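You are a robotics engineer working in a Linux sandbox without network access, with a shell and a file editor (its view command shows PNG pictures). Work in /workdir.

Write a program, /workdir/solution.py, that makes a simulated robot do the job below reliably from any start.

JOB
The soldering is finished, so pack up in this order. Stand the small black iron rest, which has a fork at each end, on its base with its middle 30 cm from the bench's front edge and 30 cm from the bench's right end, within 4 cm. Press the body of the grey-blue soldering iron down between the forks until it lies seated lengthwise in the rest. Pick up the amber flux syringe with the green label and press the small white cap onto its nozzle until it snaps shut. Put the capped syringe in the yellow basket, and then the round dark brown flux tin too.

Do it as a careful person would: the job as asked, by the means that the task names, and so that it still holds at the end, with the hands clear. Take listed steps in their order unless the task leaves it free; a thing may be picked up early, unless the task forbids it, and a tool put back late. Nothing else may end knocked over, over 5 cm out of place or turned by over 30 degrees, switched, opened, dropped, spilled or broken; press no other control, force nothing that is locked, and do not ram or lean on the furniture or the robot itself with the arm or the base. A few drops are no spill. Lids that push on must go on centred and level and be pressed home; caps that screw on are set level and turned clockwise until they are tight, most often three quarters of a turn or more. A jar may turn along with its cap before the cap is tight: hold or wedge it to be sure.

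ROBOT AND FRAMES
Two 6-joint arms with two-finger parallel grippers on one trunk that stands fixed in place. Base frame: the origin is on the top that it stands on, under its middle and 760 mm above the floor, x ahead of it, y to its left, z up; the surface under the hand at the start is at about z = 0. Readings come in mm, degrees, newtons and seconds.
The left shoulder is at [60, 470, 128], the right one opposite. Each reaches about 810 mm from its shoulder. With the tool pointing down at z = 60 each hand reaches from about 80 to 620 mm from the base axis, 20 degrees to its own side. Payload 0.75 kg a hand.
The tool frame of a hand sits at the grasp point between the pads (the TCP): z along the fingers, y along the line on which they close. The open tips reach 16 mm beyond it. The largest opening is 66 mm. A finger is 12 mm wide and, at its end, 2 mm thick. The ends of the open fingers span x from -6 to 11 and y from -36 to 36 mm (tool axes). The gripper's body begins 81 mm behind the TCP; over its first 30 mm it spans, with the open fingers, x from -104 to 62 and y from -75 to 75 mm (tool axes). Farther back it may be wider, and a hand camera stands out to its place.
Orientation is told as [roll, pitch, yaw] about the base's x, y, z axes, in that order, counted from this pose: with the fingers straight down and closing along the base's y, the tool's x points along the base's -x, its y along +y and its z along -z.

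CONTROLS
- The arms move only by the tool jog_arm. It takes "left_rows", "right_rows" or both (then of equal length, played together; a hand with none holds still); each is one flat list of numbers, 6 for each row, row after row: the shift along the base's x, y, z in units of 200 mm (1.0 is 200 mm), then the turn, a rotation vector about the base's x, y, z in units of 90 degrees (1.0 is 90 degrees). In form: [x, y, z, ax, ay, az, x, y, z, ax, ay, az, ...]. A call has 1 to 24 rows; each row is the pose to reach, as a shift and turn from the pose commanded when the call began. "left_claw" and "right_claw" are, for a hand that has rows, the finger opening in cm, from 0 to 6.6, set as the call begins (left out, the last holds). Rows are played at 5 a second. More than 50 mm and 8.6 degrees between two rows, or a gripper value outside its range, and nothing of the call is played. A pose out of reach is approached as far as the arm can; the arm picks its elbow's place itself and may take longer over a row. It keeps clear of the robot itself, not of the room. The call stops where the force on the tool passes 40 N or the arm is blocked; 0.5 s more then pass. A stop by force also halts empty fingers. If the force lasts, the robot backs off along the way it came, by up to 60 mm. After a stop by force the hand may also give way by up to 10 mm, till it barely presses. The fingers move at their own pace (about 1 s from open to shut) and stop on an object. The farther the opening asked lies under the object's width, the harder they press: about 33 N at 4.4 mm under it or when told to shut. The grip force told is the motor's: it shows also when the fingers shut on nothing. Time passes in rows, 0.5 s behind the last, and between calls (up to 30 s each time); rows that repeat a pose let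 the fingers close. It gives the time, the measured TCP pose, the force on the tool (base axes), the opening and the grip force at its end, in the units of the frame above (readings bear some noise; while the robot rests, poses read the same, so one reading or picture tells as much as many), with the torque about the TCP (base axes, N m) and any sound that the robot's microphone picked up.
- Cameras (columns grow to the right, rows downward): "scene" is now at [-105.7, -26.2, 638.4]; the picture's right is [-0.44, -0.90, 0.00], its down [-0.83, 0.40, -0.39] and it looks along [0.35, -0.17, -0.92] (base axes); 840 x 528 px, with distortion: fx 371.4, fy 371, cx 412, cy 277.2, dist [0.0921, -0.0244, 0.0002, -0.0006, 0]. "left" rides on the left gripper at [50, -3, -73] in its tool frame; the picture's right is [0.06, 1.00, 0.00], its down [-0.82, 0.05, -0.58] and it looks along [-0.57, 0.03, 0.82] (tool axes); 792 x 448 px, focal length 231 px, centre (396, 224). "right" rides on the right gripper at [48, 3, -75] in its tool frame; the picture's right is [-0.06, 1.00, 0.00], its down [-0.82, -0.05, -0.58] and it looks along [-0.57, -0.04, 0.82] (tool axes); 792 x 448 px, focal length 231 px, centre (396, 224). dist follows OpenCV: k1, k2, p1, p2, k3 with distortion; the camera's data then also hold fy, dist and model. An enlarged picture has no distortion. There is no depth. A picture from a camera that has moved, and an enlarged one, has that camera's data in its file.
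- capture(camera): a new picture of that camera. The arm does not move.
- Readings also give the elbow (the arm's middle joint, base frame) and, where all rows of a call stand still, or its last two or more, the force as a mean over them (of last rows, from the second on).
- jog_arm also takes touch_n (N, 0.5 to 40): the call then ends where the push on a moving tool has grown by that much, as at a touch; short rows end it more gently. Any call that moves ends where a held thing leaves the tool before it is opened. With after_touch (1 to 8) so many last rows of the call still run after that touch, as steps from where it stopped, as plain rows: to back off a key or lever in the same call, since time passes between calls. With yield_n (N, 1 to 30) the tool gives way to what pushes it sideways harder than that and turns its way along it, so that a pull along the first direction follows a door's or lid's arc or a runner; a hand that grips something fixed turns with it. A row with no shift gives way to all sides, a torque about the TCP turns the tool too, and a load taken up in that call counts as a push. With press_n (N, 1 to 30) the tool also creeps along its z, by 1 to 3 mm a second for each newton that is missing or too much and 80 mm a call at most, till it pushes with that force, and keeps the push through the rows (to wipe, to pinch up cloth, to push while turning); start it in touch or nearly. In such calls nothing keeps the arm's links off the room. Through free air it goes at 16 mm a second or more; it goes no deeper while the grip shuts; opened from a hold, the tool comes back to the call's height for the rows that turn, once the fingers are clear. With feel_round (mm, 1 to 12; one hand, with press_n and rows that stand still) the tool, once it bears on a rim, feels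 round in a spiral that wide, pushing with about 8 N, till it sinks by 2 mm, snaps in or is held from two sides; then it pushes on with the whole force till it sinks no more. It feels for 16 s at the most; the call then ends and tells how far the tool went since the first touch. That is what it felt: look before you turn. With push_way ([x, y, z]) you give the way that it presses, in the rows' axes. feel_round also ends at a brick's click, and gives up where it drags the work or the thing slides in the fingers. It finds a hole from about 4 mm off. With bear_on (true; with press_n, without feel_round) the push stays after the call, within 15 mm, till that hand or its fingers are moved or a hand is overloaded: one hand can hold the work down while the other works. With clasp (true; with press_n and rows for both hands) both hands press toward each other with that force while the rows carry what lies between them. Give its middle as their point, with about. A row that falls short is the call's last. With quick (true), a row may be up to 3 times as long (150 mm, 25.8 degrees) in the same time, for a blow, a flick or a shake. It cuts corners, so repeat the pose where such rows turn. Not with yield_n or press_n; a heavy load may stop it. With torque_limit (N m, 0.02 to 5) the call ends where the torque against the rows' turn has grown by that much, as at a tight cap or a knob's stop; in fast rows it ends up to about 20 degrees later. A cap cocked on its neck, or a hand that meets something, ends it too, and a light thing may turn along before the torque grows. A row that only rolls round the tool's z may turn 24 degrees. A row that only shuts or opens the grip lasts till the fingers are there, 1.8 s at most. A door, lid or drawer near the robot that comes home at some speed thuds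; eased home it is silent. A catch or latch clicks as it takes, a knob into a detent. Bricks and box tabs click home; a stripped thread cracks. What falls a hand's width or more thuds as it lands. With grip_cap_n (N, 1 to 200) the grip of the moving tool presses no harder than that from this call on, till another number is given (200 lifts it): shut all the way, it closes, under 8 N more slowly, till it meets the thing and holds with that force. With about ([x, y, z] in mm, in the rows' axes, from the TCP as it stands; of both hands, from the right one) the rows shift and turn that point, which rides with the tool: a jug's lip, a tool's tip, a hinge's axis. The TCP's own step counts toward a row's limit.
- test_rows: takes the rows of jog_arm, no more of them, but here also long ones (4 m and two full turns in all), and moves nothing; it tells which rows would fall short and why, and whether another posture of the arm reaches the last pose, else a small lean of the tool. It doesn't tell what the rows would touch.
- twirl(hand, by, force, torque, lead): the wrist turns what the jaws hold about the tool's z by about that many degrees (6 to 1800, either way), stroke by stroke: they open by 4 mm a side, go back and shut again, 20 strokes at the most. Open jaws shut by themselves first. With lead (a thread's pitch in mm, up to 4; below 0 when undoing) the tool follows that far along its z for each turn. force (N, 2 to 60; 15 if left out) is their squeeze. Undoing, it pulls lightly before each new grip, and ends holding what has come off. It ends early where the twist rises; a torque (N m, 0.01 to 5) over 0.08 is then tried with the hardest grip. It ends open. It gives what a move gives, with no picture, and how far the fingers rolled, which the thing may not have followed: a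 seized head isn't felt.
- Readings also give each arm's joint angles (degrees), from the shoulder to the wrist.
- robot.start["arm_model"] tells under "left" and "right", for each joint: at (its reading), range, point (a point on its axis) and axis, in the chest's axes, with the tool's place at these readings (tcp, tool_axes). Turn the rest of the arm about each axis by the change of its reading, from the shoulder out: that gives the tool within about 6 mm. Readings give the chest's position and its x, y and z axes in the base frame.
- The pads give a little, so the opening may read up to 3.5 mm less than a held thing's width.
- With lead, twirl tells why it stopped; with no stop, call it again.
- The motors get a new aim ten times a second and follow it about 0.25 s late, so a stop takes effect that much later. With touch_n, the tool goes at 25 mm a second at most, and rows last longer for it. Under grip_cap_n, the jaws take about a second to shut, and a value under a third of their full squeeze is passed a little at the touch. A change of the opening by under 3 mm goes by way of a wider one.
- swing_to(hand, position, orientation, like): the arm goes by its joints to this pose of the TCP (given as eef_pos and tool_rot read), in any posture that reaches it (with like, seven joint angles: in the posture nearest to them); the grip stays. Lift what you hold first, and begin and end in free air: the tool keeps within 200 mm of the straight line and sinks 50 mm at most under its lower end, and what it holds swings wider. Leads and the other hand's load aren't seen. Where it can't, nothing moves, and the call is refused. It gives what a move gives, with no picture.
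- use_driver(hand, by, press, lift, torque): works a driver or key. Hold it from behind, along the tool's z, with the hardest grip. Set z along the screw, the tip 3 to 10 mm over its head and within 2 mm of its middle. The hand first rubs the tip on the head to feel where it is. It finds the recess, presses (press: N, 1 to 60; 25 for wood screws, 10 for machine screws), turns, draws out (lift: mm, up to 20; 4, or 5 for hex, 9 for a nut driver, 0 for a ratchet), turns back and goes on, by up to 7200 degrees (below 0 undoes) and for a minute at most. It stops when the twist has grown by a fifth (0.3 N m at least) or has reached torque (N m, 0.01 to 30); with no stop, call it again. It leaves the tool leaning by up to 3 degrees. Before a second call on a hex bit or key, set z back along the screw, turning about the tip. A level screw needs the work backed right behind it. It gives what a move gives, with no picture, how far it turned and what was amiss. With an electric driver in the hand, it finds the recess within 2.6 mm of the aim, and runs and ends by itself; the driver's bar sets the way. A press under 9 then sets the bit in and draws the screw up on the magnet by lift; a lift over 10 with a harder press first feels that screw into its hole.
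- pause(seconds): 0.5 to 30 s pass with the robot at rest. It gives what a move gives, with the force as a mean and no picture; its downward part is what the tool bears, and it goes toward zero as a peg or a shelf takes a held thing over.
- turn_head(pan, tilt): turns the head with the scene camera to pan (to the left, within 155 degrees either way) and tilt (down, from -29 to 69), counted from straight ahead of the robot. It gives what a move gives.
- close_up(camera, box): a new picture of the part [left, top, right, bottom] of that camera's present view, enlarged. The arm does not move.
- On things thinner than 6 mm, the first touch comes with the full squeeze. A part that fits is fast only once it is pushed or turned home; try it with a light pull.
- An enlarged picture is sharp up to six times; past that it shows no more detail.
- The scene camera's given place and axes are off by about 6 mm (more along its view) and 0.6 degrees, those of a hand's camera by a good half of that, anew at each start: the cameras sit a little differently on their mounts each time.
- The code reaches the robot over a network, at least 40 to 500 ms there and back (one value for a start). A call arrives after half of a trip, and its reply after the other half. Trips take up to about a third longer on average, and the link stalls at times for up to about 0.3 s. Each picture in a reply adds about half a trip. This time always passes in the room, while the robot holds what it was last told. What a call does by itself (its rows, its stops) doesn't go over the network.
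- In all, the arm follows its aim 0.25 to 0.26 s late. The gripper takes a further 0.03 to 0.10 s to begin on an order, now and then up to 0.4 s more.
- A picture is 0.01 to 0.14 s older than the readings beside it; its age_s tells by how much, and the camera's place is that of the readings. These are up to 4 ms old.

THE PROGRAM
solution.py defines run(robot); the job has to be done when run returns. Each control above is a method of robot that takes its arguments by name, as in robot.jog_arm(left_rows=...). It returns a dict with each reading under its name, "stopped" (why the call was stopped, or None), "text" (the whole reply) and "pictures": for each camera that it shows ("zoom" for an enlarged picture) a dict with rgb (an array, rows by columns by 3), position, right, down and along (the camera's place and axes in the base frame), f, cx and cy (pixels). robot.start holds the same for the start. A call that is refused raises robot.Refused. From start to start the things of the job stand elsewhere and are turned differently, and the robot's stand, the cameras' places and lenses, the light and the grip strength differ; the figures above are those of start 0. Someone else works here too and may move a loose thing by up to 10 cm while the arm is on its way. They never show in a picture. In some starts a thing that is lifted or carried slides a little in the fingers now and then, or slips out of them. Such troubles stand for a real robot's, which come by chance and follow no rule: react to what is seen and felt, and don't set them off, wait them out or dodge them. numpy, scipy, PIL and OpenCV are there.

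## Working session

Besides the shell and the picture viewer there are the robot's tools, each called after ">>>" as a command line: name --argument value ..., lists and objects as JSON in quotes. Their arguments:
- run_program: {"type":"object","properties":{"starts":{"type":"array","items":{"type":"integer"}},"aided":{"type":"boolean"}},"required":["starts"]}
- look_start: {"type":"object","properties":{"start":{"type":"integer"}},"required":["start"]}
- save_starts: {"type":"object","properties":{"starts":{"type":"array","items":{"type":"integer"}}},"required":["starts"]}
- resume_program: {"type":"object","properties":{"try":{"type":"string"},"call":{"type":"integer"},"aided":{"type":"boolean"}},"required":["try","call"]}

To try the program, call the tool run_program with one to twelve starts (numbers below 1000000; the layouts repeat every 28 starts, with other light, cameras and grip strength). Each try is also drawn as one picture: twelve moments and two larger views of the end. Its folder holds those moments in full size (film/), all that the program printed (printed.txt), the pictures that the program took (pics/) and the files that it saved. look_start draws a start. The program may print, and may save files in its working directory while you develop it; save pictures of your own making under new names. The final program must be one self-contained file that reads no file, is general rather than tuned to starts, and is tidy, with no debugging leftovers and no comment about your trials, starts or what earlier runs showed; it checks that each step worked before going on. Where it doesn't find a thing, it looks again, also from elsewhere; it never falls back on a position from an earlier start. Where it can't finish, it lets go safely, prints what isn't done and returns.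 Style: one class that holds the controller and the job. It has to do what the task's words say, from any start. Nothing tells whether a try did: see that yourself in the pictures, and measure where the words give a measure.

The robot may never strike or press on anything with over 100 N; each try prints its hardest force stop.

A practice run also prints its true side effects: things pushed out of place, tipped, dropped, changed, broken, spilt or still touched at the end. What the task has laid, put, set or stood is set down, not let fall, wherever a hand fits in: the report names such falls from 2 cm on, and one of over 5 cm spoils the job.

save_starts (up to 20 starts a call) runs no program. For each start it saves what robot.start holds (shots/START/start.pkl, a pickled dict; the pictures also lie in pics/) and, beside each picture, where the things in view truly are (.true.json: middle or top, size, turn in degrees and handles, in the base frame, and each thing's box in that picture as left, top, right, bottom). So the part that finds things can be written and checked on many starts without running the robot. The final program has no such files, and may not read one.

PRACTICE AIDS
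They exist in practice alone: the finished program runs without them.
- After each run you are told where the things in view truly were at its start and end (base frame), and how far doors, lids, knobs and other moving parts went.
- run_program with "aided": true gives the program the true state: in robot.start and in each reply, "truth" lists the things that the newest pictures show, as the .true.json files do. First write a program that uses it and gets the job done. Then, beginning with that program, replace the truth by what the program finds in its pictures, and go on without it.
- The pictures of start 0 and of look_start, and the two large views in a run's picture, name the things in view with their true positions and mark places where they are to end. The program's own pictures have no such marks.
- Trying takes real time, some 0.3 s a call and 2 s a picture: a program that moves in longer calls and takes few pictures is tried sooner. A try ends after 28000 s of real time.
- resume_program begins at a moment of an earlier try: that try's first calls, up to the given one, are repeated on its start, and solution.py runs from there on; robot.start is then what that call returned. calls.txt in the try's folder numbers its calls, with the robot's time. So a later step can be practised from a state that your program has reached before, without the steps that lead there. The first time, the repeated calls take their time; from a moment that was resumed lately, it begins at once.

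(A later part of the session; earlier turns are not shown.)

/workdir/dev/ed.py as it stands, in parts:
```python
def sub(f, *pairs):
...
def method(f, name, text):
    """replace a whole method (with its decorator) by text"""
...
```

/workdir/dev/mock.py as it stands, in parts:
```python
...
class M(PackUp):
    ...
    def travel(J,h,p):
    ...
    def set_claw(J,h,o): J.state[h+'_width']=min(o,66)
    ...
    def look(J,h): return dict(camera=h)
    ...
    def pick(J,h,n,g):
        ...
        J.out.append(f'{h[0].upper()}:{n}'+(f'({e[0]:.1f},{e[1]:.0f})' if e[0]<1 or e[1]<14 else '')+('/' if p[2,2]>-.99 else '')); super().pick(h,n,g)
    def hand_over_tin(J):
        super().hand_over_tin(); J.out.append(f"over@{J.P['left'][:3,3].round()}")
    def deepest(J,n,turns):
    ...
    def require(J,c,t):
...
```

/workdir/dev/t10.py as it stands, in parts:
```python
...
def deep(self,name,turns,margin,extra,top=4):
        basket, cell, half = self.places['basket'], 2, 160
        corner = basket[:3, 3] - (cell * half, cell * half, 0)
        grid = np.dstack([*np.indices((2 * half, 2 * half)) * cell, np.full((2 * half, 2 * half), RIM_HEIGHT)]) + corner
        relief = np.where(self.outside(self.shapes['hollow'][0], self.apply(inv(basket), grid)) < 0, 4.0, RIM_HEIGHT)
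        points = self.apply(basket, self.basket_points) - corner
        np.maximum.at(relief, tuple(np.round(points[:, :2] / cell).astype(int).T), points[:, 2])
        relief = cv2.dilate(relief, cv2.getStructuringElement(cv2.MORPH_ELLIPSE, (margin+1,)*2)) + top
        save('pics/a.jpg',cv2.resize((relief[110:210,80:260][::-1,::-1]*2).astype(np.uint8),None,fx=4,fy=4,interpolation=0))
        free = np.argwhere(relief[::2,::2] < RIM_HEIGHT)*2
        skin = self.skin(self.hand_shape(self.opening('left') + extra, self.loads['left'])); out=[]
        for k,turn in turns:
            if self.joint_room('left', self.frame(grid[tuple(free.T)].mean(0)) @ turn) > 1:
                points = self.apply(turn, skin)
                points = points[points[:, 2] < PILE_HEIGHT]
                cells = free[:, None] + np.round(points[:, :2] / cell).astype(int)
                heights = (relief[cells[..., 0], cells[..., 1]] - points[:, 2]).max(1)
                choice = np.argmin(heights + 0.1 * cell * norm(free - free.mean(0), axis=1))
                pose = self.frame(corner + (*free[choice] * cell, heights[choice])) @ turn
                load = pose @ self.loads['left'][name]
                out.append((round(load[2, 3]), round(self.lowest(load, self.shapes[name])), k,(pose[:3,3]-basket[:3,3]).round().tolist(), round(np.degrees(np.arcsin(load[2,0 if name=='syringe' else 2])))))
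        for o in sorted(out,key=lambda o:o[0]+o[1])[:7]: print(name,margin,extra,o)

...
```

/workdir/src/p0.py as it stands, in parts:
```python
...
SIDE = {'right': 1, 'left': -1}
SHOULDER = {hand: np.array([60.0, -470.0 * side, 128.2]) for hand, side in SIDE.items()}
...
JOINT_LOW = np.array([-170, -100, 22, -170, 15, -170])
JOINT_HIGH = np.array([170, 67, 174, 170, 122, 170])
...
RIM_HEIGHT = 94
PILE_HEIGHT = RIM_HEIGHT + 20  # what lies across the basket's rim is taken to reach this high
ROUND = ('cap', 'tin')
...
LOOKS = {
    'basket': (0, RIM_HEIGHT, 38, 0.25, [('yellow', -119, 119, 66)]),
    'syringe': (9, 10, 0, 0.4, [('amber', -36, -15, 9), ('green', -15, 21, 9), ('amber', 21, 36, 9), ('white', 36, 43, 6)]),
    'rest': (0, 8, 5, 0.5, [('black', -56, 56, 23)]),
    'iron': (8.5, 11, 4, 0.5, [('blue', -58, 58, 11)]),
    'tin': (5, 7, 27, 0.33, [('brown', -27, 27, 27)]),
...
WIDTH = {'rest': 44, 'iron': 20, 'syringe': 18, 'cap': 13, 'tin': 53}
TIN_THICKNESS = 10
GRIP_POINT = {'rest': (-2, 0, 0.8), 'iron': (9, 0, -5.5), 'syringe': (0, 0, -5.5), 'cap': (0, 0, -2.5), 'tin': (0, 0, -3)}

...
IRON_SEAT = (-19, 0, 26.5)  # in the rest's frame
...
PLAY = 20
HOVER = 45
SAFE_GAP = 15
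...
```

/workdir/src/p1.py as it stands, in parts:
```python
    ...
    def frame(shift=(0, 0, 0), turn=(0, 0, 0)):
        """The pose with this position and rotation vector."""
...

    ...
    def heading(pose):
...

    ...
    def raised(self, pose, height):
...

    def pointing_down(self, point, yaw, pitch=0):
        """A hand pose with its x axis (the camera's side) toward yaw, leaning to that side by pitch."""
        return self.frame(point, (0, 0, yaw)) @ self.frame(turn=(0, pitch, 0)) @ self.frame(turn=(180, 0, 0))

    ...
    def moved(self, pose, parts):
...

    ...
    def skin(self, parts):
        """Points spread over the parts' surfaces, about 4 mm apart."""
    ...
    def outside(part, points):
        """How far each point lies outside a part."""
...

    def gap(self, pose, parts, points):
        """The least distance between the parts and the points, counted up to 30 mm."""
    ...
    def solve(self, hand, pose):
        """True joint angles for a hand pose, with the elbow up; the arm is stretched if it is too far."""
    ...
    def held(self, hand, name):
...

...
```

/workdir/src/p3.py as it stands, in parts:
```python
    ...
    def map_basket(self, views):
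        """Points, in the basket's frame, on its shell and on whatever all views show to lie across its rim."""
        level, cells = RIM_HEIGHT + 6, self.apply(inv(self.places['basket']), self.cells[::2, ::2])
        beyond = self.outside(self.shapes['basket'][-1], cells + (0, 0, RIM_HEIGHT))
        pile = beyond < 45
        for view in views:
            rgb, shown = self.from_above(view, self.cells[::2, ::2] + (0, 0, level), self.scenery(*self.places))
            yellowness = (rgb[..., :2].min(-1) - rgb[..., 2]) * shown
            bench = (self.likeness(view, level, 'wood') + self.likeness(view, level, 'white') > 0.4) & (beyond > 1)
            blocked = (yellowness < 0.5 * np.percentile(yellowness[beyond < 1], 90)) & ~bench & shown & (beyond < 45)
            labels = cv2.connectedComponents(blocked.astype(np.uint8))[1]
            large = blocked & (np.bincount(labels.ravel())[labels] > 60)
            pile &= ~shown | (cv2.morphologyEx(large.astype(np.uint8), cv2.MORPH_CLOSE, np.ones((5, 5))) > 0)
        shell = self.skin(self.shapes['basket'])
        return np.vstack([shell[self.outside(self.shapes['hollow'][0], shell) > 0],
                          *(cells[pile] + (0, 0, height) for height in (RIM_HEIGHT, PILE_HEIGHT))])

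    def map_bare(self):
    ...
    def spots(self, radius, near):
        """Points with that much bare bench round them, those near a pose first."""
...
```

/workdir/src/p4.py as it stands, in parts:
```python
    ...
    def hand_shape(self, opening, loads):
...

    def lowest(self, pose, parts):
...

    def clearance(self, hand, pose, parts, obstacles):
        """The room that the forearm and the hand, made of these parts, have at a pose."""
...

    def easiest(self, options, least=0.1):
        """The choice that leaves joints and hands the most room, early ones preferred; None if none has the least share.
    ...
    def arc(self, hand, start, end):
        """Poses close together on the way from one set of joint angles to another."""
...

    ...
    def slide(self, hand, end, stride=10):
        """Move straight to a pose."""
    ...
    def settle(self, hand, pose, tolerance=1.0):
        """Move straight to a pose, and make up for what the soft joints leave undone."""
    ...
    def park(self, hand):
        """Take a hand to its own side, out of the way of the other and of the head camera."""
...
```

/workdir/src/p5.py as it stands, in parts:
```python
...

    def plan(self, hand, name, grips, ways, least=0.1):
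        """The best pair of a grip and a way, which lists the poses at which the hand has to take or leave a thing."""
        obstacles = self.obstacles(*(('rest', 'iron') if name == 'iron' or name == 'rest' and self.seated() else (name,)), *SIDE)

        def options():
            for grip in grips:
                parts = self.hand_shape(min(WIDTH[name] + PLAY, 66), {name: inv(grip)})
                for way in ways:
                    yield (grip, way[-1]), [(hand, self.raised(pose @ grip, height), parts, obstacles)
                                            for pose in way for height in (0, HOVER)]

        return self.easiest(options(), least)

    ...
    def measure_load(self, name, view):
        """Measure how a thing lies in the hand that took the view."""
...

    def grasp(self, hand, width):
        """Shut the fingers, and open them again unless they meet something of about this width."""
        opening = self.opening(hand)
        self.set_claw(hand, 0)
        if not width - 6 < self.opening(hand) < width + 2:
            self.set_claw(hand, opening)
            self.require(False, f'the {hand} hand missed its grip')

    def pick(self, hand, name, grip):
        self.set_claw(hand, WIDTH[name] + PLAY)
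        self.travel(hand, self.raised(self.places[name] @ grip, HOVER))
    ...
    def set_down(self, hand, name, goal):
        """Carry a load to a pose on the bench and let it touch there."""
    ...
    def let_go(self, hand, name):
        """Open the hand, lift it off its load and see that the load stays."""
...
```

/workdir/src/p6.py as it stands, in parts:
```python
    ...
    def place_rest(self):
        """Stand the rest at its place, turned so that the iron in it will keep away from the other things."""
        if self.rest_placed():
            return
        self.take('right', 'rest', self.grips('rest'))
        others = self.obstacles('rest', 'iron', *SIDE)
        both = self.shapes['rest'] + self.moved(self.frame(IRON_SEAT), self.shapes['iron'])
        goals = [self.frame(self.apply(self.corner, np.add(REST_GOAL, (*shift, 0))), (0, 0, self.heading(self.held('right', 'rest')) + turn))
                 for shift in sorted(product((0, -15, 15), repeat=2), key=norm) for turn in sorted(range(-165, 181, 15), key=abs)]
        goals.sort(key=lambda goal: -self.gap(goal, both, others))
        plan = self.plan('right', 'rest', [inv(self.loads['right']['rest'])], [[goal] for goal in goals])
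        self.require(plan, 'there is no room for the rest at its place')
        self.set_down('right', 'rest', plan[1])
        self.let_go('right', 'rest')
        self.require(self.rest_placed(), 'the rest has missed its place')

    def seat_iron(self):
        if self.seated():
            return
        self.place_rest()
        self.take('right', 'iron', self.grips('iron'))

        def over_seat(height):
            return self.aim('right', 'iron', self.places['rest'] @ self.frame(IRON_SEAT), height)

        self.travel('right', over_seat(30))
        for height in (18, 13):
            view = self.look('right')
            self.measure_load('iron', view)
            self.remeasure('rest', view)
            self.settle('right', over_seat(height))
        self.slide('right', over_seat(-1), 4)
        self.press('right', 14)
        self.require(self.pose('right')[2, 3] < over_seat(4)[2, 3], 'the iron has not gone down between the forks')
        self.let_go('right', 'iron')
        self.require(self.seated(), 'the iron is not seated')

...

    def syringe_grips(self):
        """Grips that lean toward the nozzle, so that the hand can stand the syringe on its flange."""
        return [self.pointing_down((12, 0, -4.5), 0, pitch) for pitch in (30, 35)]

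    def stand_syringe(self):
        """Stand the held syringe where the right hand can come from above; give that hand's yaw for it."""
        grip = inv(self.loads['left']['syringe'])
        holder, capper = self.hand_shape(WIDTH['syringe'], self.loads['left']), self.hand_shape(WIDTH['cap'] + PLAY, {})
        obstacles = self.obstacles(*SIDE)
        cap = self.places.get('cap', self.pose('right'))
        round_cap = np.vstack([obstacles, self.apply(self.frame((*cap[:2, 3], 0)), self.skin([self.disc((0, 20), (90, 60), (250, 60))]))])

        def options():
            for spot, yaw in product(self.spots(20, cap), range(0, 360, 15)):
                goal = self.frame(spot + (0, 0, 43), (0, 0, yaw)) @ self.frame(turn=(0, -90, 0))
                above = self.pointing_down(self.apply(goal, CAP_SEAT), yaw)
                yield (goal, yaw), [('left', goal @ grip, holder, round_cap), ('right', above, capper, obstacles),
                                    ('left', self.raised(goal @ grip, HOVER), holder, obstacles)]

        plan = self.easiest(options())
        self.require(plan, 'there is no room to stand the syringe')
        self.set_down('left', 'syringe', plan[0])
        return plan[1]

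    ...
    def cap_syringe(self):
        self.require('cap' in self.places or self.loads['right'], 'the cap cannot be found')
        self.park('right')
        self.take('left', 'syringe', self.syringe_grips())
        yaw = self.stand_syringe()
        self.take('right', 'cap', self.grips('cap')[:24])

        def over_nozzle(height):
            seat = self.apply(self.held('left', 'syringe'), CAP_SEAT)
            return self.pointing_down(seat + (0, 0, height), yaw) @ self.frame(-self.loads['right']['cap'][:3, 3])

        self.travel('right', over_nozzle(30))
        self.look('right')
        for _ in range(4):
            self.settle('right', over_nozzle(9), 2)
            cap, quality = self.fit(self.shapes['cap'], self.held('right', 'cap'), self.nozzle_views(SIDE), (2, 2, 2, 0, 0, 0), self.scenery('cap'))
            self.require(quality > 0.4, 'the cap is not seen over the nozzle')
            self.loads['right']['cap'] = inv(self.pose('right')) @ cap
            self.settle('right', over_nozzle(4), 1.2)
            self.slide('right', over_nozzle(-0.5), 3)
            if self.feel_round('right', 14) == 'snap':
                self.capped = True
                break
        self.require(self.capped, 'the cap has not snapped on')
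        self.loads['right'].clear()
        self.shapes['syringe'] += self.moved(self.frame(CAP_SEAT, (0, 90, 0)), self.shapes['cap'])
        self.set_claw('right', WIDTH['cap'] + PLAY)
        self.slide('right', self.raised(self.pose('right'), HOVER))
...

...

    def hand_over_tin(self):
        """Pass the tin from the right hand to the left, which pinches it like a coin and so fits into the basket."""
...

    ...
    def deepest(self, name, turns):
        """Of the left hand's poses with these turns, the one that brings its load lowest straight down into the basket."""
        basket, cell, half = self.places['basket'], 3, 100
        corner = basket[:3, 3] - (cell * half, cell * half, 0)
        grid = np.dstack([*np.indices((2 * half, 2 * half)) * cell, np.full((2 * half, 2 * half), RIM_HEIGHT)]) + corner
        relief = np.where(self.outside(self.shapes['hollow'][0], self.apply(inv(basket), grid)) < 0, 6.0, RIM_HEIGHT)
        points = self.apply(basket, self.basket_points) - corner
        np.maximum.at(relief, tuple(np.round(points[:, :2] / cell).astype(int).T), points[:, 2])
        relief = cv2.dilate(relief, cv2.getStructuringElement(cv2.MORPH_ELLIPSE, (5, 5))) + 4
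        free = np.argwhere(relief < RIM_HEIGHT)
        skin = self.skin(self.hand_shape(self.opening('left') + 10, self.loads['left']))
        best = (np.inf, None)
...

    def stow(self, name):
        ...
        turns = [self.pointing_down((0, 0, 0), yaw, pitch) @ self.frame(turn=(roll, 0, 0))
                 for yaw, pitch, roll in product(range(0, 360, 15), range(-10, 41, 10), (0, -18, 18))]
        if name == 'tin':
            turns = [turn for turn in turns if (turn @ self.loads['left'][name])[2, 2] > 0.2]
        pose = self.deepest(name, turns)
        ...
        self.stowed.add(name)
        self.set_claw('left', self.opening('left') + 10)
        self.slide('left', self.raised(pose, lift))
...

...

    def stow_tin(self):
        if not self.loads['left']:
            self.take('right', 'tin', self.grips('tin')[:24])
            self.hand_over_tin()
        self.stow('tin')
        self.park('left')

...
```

```bash
cd /workdir && python - <<'E'
import sys; sys.path.insert(0,'dev')
from ed import *
sub('src/p3.py', ("""        return np.vstack([shell[self.outside(self.shapes['hollow'][0], shell) > 0],
                          *(cells[pile] + (0, 0, height) for height in (RIM_HEIGHT, PILE_HEIGHT))])
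""", """        broad = cv2.morphologyEx(pile.astype(np.uint8), cv2.MORPH_OPEN, np.ones((15, 15))) > 0
        return np.vstack([shell[self.outside(self.shapes['hollow'][0], shell) > 0], cells[pile] + (0, 0, RIM_HEIGHT),
                          cells[pile] + (0, 0, (RIM_HEIGHT + PILE_HEIGHT) / 2), cells[broad] + (0, 0, PILE_HEIGHT)])
"""))
sub('src/p0.py', ("# what lies across the basket's rim is taken to reach this high", "# allowed for broad things that lie across the basket's rim; slim ones get half"))
method('src/p4.py','route','''
    def detours(self, hand, start, end):
        """Ways between two poses, as sets of joint angles: direct, then up and inward, then also through chance points."""
        low, high = JOINT_LOW + self.joint_error[hand], JOINT_HIGH + self.joint_error[hand]

        def way(lift, pull):
            corners = []
            for pose in (start, end):
                inward = (SHOULDER[hand] - pose[:3, 3])[:2]
                rise = max(0, min(start[2, 3], end[2, 3]) + lift - pose[2, 3])
                corners.append(self.solve(hand, self.frame((*inward * pull / norm(inward), rise)) @ pose).clip(low, high))
            return np.array([self.solve(hand, start), *corners, self.solve(hand, end)])

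        ways = [way(*pair) for pair in sorted(product(range(0, 226, 25), (0, 50, 100, 160)), key=sum)]
        yield from ways
        for joints in ways[:20] * 20:
            yield np.insert(joints, 2, self.random.normal(joints[1:3].mean(0), (12, 12, 15, 30, 25, 30)).clip(low, high), axis=0)

    def route(self, hand, end, parts):
        """The first clear way to a pose, as legs of poses; it may come close to things only near its ends."""
        start, obstacles = self.pose(hand), self.obstacles(hand)

        def room(pose):
            return min(self.clearance(hand, pose, parts, obstacles), self.lowest(pose, parts))

        def spare(pose):
            return room(pose) - min(1.3 * SAFE_GAP, *(gap - 2 + 0.15 * norm(pose[:3, 3] - point) for point, gap in ends))

        ends, best, best_spare = [(pose[:3, 3], room(pose)) for pose in (start, end)], None, -SAFE_GAP
        for way in self.detours(hand, start, end):
            legs = [self.arc(hand, *pair) for pair in zip(way, way[1:]) if not np.allclose(*pair, atol=0.05)]
            least = 0
            for pose in (pose for leg in legs for pose in leg):
                if least > best_spare:
                    least = min(least, spare(pose))
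            if least > best_spare:
                best, best_spare = legs, least + 3
            if best_spare >= 0:
                break
        self.require(best is not None, f'the {hand} hand has no clear way')
        return best
''')
method('src/p5.py','plan','''
    def plan(self, hand, name, grips, ways, least=0.1):
        """The best grip and last pose among ways, each of which lists the poses at which a hand takes or leaves a thing."""
        skip = ('rest', 'iron') if name == 'iron' else (name,)
        obstacles, parts = self.obstacles(hand, *skip), self.hand_shape(min(WIDTH[name] + PLAY, 66), {})
        return self.easiest((((grip, way[-1]), [(hand, self.raised(pose @ grip, height), parts, obstacles)
                                                for pose in way for height in (0, HOVER)])
                             for grip in grips for way in ways), least)
''')
method('src/p5.py','grasp','''
    def grasp(self, hand, width):
        """Shut the fingers; unless they meet something of about this width, open them again and back off."""
        opening = self.opening(hand)
        self.set_claw(hand, 0)
        if not width - 6 < self.opening(hand) < width + 2:
            self.set_claw(hand, opening)
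            self.slide(hand, self.backed(self.pose(hand)))
            self.require(False, f'the {hand} hand missed its grip')
''')
sub('src/p1.py', ("    def pointing_down(", "    def backed(self, pose):\n        return pose @ self.frame((0, 0, -HOVER))\n\n    def pointing_down("))
method('src/p5.py','take','''
    def take(self, name, grips, *goals):
        """Pick a thing up with the right hand; if that is hard to do, the left hand first brings it nearer."""
        if name in self.loads['right']:
            return
        self.require(name in self.places, f'the {name} cannot be found')
        if not self.plan('right', name, grips, [[self.places[name]]], 0.55) and not self.loads['left']:
            self.bring_nearer(name, grips)
        plan = self.plan('right', name, grips, [[self.places[name], *goals]])
        self.require(plan, f'there is no way to take the {name}')
        self.pick('right', name, plan[0])
''')
method('src/p5.py','relay','''
    def bring_nearer(self, name, grips):
        """Move a thing with the left hand, if it can, to where the right one can easily take it."""
        place = self.places[name]
        others = self.obstacles(name, *SIDE)
        poses = (self.frame(spot + (0, 0, LOOKS[name][0]), (0, 0, self.heading(place))) for spot in self.spots(40, place))
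        goals = islice((pose for pose in poses if self.gap(pose, self.shapes[name], others) > SAFE_GAP
                        and self.plan('right', name, grips, [[pose]], 0.9)), 40)
        plan = self.plan('left', name, self.grips(name), [[place, goal] for goal in goals], 0.3)
        if plan:
            self.pick('left', name, plan[0])
            self.set_down('left', name, plan[1])
            self.let_go('left', name)
            self.park('left')

    def hand_over(self, name, grips, width):
        """Pass a thing from the right hand to the left, which takes it across that width with one of the grips."""
        giver = self.hand_shape(min(WIDTH[name] + PLAY, 66), {})
        taker, laden = self.hand_shape(width + PLAY, {}), giver + self.moved(self.loads['right'][name], self.shapes[name])
        obstacles = self.obstacles(*SIDE)
        pairs = []
        for grip in grips:
            other = self.loads['right'][name] @ grip
            if self.gap(other, taker, self.skin(giver)) > 0.6 * SAFE_GAP:
                between = np.eye(4)
                between[:3, :3] = Rotation.align_vectors([(0, 0, 1), other[:3, 2]], [(1, 0, 1), (-1, 0, 1)])[0].as_matrix()
                pairs.append((grip, inv(between), inv(between) @ other))

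        def options():
            for height, spot, yaw in product(range(60, 241, 45), self.spots(40, np.eye(4))[:120:3], range(0, 181, 30)):
                middle = self.pointing_down(spot + (0, 0, height), yaw)
                for grip, right, left in ((grip, middle @ right, middle @ left) for grip, right, left in pairs):
                    yield (grip, right), [('left', left, taker, obstacles), ('right', right, laden, obstacles),
                                          ('left', self.backed(left), taker, obstacles), ('right', self.backed(right), giver, obstacles)]

        plan = self.easiest(options())
        self.require(plan, f'there is no room to hand the {name} over')
        grip, pose = plan
        self.set_claw('left', width + PLAY)
        self.travel('right', pose)
        self.measure_load(name, self.look('right'))
        self.travel('left', self.backed(self.held('right', name) @ grip))
        self.look('left')
        self.settle('left', self.held('right', name) @ grip, 1.5)
        self.grasp('left', width)
        self.loads['left'][name] = inv(self.pose('left')) @ self.held('right', name)
        self.loads['right'].clear()
        self.set_claw('right', WIDTH[name] + PLAY)
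        self.slide('right', self.backed(self.pose('right')))
        self.park('right')
''')
method('src/p6.py','hand_over_tin','')
method('src/p6.py','syringe_grips','''
    def take_syringe(self):
        """Get the syringe into the left hand, near its nozzle and aslant, so that its flange can be set down first."""
        if 'syringe' in self.loads['left']:
            return
        grip = self.pointing_down((22, 0, -4.5), 0, 30)
        if not self.loads['right']:
            self.park('right')
        if 'syringe' in self.places and self.plan('left', 'syringe', [grip], [[self.places['syringe']]], 0.8):
            self.pick('left', 'syringe', grip)
        else:
            self.take('syringe', self.grips('syringe'))
            self.hand_over('syringe', [self.frame(turn=(roll, 0, 0)) @ grip for roll in (90, -90)], WIDTH['syringe'])
''')
sub('src/p0.py', ("'syringe': (0, 0, -5.5)", "'syringe': (-20, 0, -5.5)"))
sub('src/p6.py',
 ("self.take('right', 'rest', self.grips('rest'))", "self.take('rest', self.grips('rest'))"),
 ("self.take('right', 'iron', self.grips('iron'))", "self.take('iron', self.grips('iron'), self.places['rest'] @ self.frame(IRON_SEAT))"),
 ("        self.park('right')\n        self.take('left', 'syringe', self.syringe_grips())\n", "        self.take_syringe()\n"),
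 ("self.take('left', 'syringe', self.syringe_grips())", "self.take_syringe()"),
 ("self.take('right', 'cap', ", "self.take('cap', "),
 ("""            self.take('right', 'tin', self.grips('tin')[:24])
            self.hand_over_tin()
""", """            self.take('tin', self.grips('tin')[:24])
            self.hand_over('tin', [self.frame(turn=(0, 0, self.heading(inv(self.loads['right']['tin'])) + yaw))
                                   @ self.frame((8, 0, 0), (0, -90, 0)) @ self.frame(turn=(0, 0, roll))
                                   for yaw in (0, 180) for roll in (90, -90)], TIN_THICKNESS)
"""),
 ("    def stow_tin(self):\n", '    def stow_tin(self):\n        """Stow the tin pinched like a coin; fingers that span its diameter do not fit into the basket."""\n'),
 ("range(-10, 41, 10), (0, -18, 18))", "range(-40, 11, 10), (0, -10, 10))"), ("[2, 2] > 0.2]", "[2, 2] > 0.1]"),
 ("self.places['basket'], 3, 100", "self.places['basket'], 2, 200"), ("< 0, 6.0, RIM_HEIGHT)", "< 0, 4.0, RIM_HEIGHT)"), ("(5, 5))) + 4", "(5, 5))) + 2"),
 ("free = np.argwhere(relief < RIM_HEIGHT)", "free = 2 * np.argwhere(relief[::2, ::2] < RIM_HEIGHT)"),
 ("self.hand_shape(self.opening('left') + 10,", "self.hand_shape(self.opening('left') + 8,"), ("self.set_claw('left', self.opening('left') + 10)", "self.set_claw('left', self.opening('left') + 8)"),
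 ("(90, 60), (250, 60)", "(90, 50), (250, 50)"),
 ("        plan = self.easiest(options())\n        self.require(plan, 'there is no room to stand", "        joints = self.solve('left', self.pose('left'))\n        plan = self.easiest(sorted(options(), key=lambda option: norm(self.solve('left', option[0][0] @ grip) - joints)))\n        self.require(plan, 'there is no room to stand"))
sub('dev/mock.py', ("""    def hand_over_tin(J):
        super().hand_over_tin();""", """    def hand_over(J,*a):
        super().hand_over(*a);"""))
E
./build.sh; OMP_NUM_THREADS=1 OPENBLAS_NUM_THREADS=1 timeout 570 python dev/mock.py 0 2 5 11 20 4 9 21 14
```

```text
0 [0 0] 32s R:rest z34 R:iron z50 L:syringe/ z90 R:cap z123 cap@[ 15 -195] qr[125 0 65 39] ql[77 79 31 84] gap6 z239 in:[-40 60 77][ -0 -30 180] c60 low18 R:tin(1.7,11) z107 over@[ 18 -118 68] z193 in:[-16 48 53][ 10 0 -30] c45 low18
2 [  0 -50] 29s R:rest z31 R:iron(1.3,10) z51 R:syringe z86 over@[ 61 -44 76] z151 R:cap ROUTE right 12 to [ 65 55 118] z120 cap@[65 55] qr[ 60 -0 84 119] ql[137 104 44 40] gap-2 ROUTE right 11 to [ 230 -360 178] z201 in:[-8 52 71][-10 -20 60] c57 low17 R:tin z60 over@[ 18 -118 68] z193 in:[-16 48 54][ 10 0 -30] c46 low19
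5 [-100 -100] 41s R:rest z34 R:iron(1.5,11)/ z83 R:syringe z60 over@[ -39 -194 76] FAIL the left hand has no clear way
11 [-100    0] 62s R:rest z32 R:iron z50 R:syringe z60 FAIL the left hand has no clear way
20 [-50 -50] 114s R:rest z33 R:iron z50 R:syringe z246 JOINT right 0.13 JOINT right 0.17 over@[-23 193 76] z429 R:cap ROUTE right 12 to [ -60 -195 119] z123 cap@[ -60 -195] qr[121 -0 65 -21] ql[67 71 41 87] gap-2 ROUTE right 13 to [ 230 -360 178] z204 in:[-8 32 75][ 10 -30 -60] c58 low15 R:tin ROUTE right 13 to [-35 155 60] z477 over@[-38 157 68] z183 in:[-16 48 54][ 10 0 -30] c46 low19
4 [0 0] 39s R:rest z30 R:iron z50 L:syringe/ z90 R:cap(2.3,14) z123 cap@[ 15 -195] qr[125 0 65 39] ql[77 79 31 84] gap6 z239 in:[-40 60 77][ -0 -30 180] c60 low18 L:tin/ z140 R:tin z60 over@[ 18 -118 68] z193 in:[-16 48 53][ 10 0 -30] c45 low18
9 [0 0] 33s R:rest z31 R:iron z50 L:syringe/ z90 R:cap(2.3,12) z123 cap@[ 15 -195] qr[125 0 65 39] ql[77 79 31 84] gap6 z239 in:[-40 60 77][ -0 -30 180] c60 low18 R:tin(1.2,13) z132 over@[ 18 -118 68] z193 in:[-16 48 53][ 10 0 -30] c45 low18
21 [0 0] 36s R:rest z33 R:iron z59 L:syringe/ z90 R:cap z123 cap@[ 15 -195] qr[125 0 65 39] ql[77 79 31 84] gap6 z239 in:[-40 60 77][ -0 -30 180] c60 low18 L:tin/ z88 R:tin(2.3,14) z60 over@[ 18 -118 68] z193 in:[-16 48 53][ 10 0 -30] c45 low18
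14 [  0 -50] 33s R:rest z32 R:iron(1.2,6) z52 R:syringe z63 over@[ 61 -44 76] z131 R:cap ROUTE right 12 to [ 15 -195 118] z123 cap@[ 15 -195] qr[126 -0 65 129] ql[77 79 31 84] gap-2 z214 in:[-8 52 71][-10 -20 60] c57 low17 R:tin(1.4,9) z132 over@[ 18 -118 68] z193 in:[-16 44 54][ 10 0 -30] c46 low19
```

```bash
cd /workdir && ls -la . src dev && wc -l src/*.py && cat build.sh
```

```text
.:
total 128
drwxr-xr-x 10 agent agent  4096 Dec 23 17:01 .
drwxr-xr-x 22 root  root   4096 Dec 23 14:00 ..
drwxr-xr-x  2 agent agent  4096 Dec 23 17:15 __pycache__
-rwxr-xr-x  1 agent agent   253 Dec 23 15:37 build.sh
drwxr-xr-x  2 agent agent  4096 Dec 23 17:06 dev
-rw-r--r--  1 agent agent   578 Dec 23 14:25 mont.py
drwxr-xr-x  3 agent agent  4096 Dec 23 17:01 old
drwxr-xr-x  2 agent agent  4096 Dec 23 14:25 pics
drwxr-xr-x 25 agent agent  4096 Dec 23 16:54 runs
drwxr-xr-x 42 agent agent  4096 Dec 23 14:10 shots
-rw-r--r--  1 agent agent 67766 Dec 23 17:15 solution.py
drwxr-xr-x  2 agent agent  4096 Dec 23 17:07 src
drwxr-xr-x  3 agent agent  4096 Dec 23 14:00 start0
-rw-r--r--  1 agent agent   693 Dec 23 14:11 tab.py

dev:
total 1408
drwxr-xr-x  2 agent agent    4096 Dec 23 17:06 .
drwxr-xr-x 10 agent agent    4096 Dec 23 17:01 ..
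-rw-r--r--  1 agent agent   42281 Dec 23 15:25 F.pkl
-rw-r--r--  1 agent agent    1933 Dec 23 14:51 armfit.py
-rw-r--r--  1 agent agent    2089 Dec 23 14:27 base.py
-rw-r--r--  1 agent agent    3183 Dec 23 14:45 cal.py
-rw-r--r--  1 agent agent    4257 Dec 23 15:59 e1.py
-rw-r--r--  1 agent agent    1011 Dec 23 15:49 e2.py
-rw-r--r--  1 agent agent    1823 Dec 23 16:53 e3.py
-rw-r--r--  1 agent agent     572 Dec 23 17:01 ed.py
-rw-r--r--  1 agent agent     799 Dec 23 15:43 fric.py
-rw-r--r--  1 agent agent    4259 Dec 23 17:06 logger.py
-rw-r--r--  1 agent agent    4100 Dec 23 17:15 mock.py
-rw-r--r--  1 agent agent    2656 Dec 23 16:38 off.py
-rw-r--r--  1 agent agent 1205023 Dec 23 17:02 pile.pkl
-rw-r--r--  1 agent agent    1134 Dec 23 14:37 reg0.py
-rw-r--r--  1 agent agent    3646 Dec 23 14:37 reg1.py
-rw-r--r--  1 agent agent   67766 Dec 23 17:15 sol.py
-rw-r--r--  1 agent agent     408 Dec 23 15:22 t1.py
-rw-r--r--  1 agent agent    2649 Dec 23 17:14 t10.py
-rw-r--r--  1 agent agent     802 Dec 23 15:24 t2.py
-rw-r--r--  1 agent agent     899 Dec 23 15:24 t3.py
-rw-r--r--  1 agent agent    1658 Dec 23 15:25 t4.py
-rw-r--r--  1 agent agent    1314 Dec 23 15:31 t5.py
-rw-r--r--  1 agent agent     524 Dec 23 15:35 t6.py
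-rw-r--r--  1 agent agent     511 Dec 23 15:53 t7.py
-rw-r--r--  1 agent agent     693 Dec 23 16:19 t8.py
-rw-r--r--  1 agent agent     761 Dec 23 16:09 t9.py
-rw-r--r--  1 agent agent     804 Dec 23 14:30 util.py

src:
total 84
drwxr-xr-x  2 agent agent  4096 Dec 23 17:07 .
drwxr-xr-x 10 agent agent  4096 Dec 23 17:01 ..
-rw-r--r--  1 agent agent  3934 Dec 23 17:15 p0.py
-rw-r--r--  1 agent agent 10289 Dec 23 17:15 p1.py
-rw-r--r--  1 agent agent 15738 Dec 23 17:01 p2.py
-rw-r--r--  1 agent agent  7221 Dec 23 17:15 p3.py
-rw-r--r--  1 agent agent  9804 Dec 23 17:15 p4.py
-rw-r--r--  1 agent agent  7408 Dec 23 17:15 p5.py
-rw-r--r--  1 agent agent 13372 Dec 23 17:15 p6.py
   91 src/p0.py
  190 src/p1.py
  271 src/p2.py
  114 src/p3.py
  185 src/p4.py
  132 src/p5.py
  257 src/p6.py
 1240 total
#!/bin/sh
cd /workdir; cat src/p*.py > dev/sol.py
if [ -n "$1" ]; then cat dev/sol.py dev/logger.py $1 > solution.py; else cp dev/sol.py solution.py; fi
python -m pyflakes solution.py 2>/dev/null | grep -v redefinition; python -m py_compile solution.py
```

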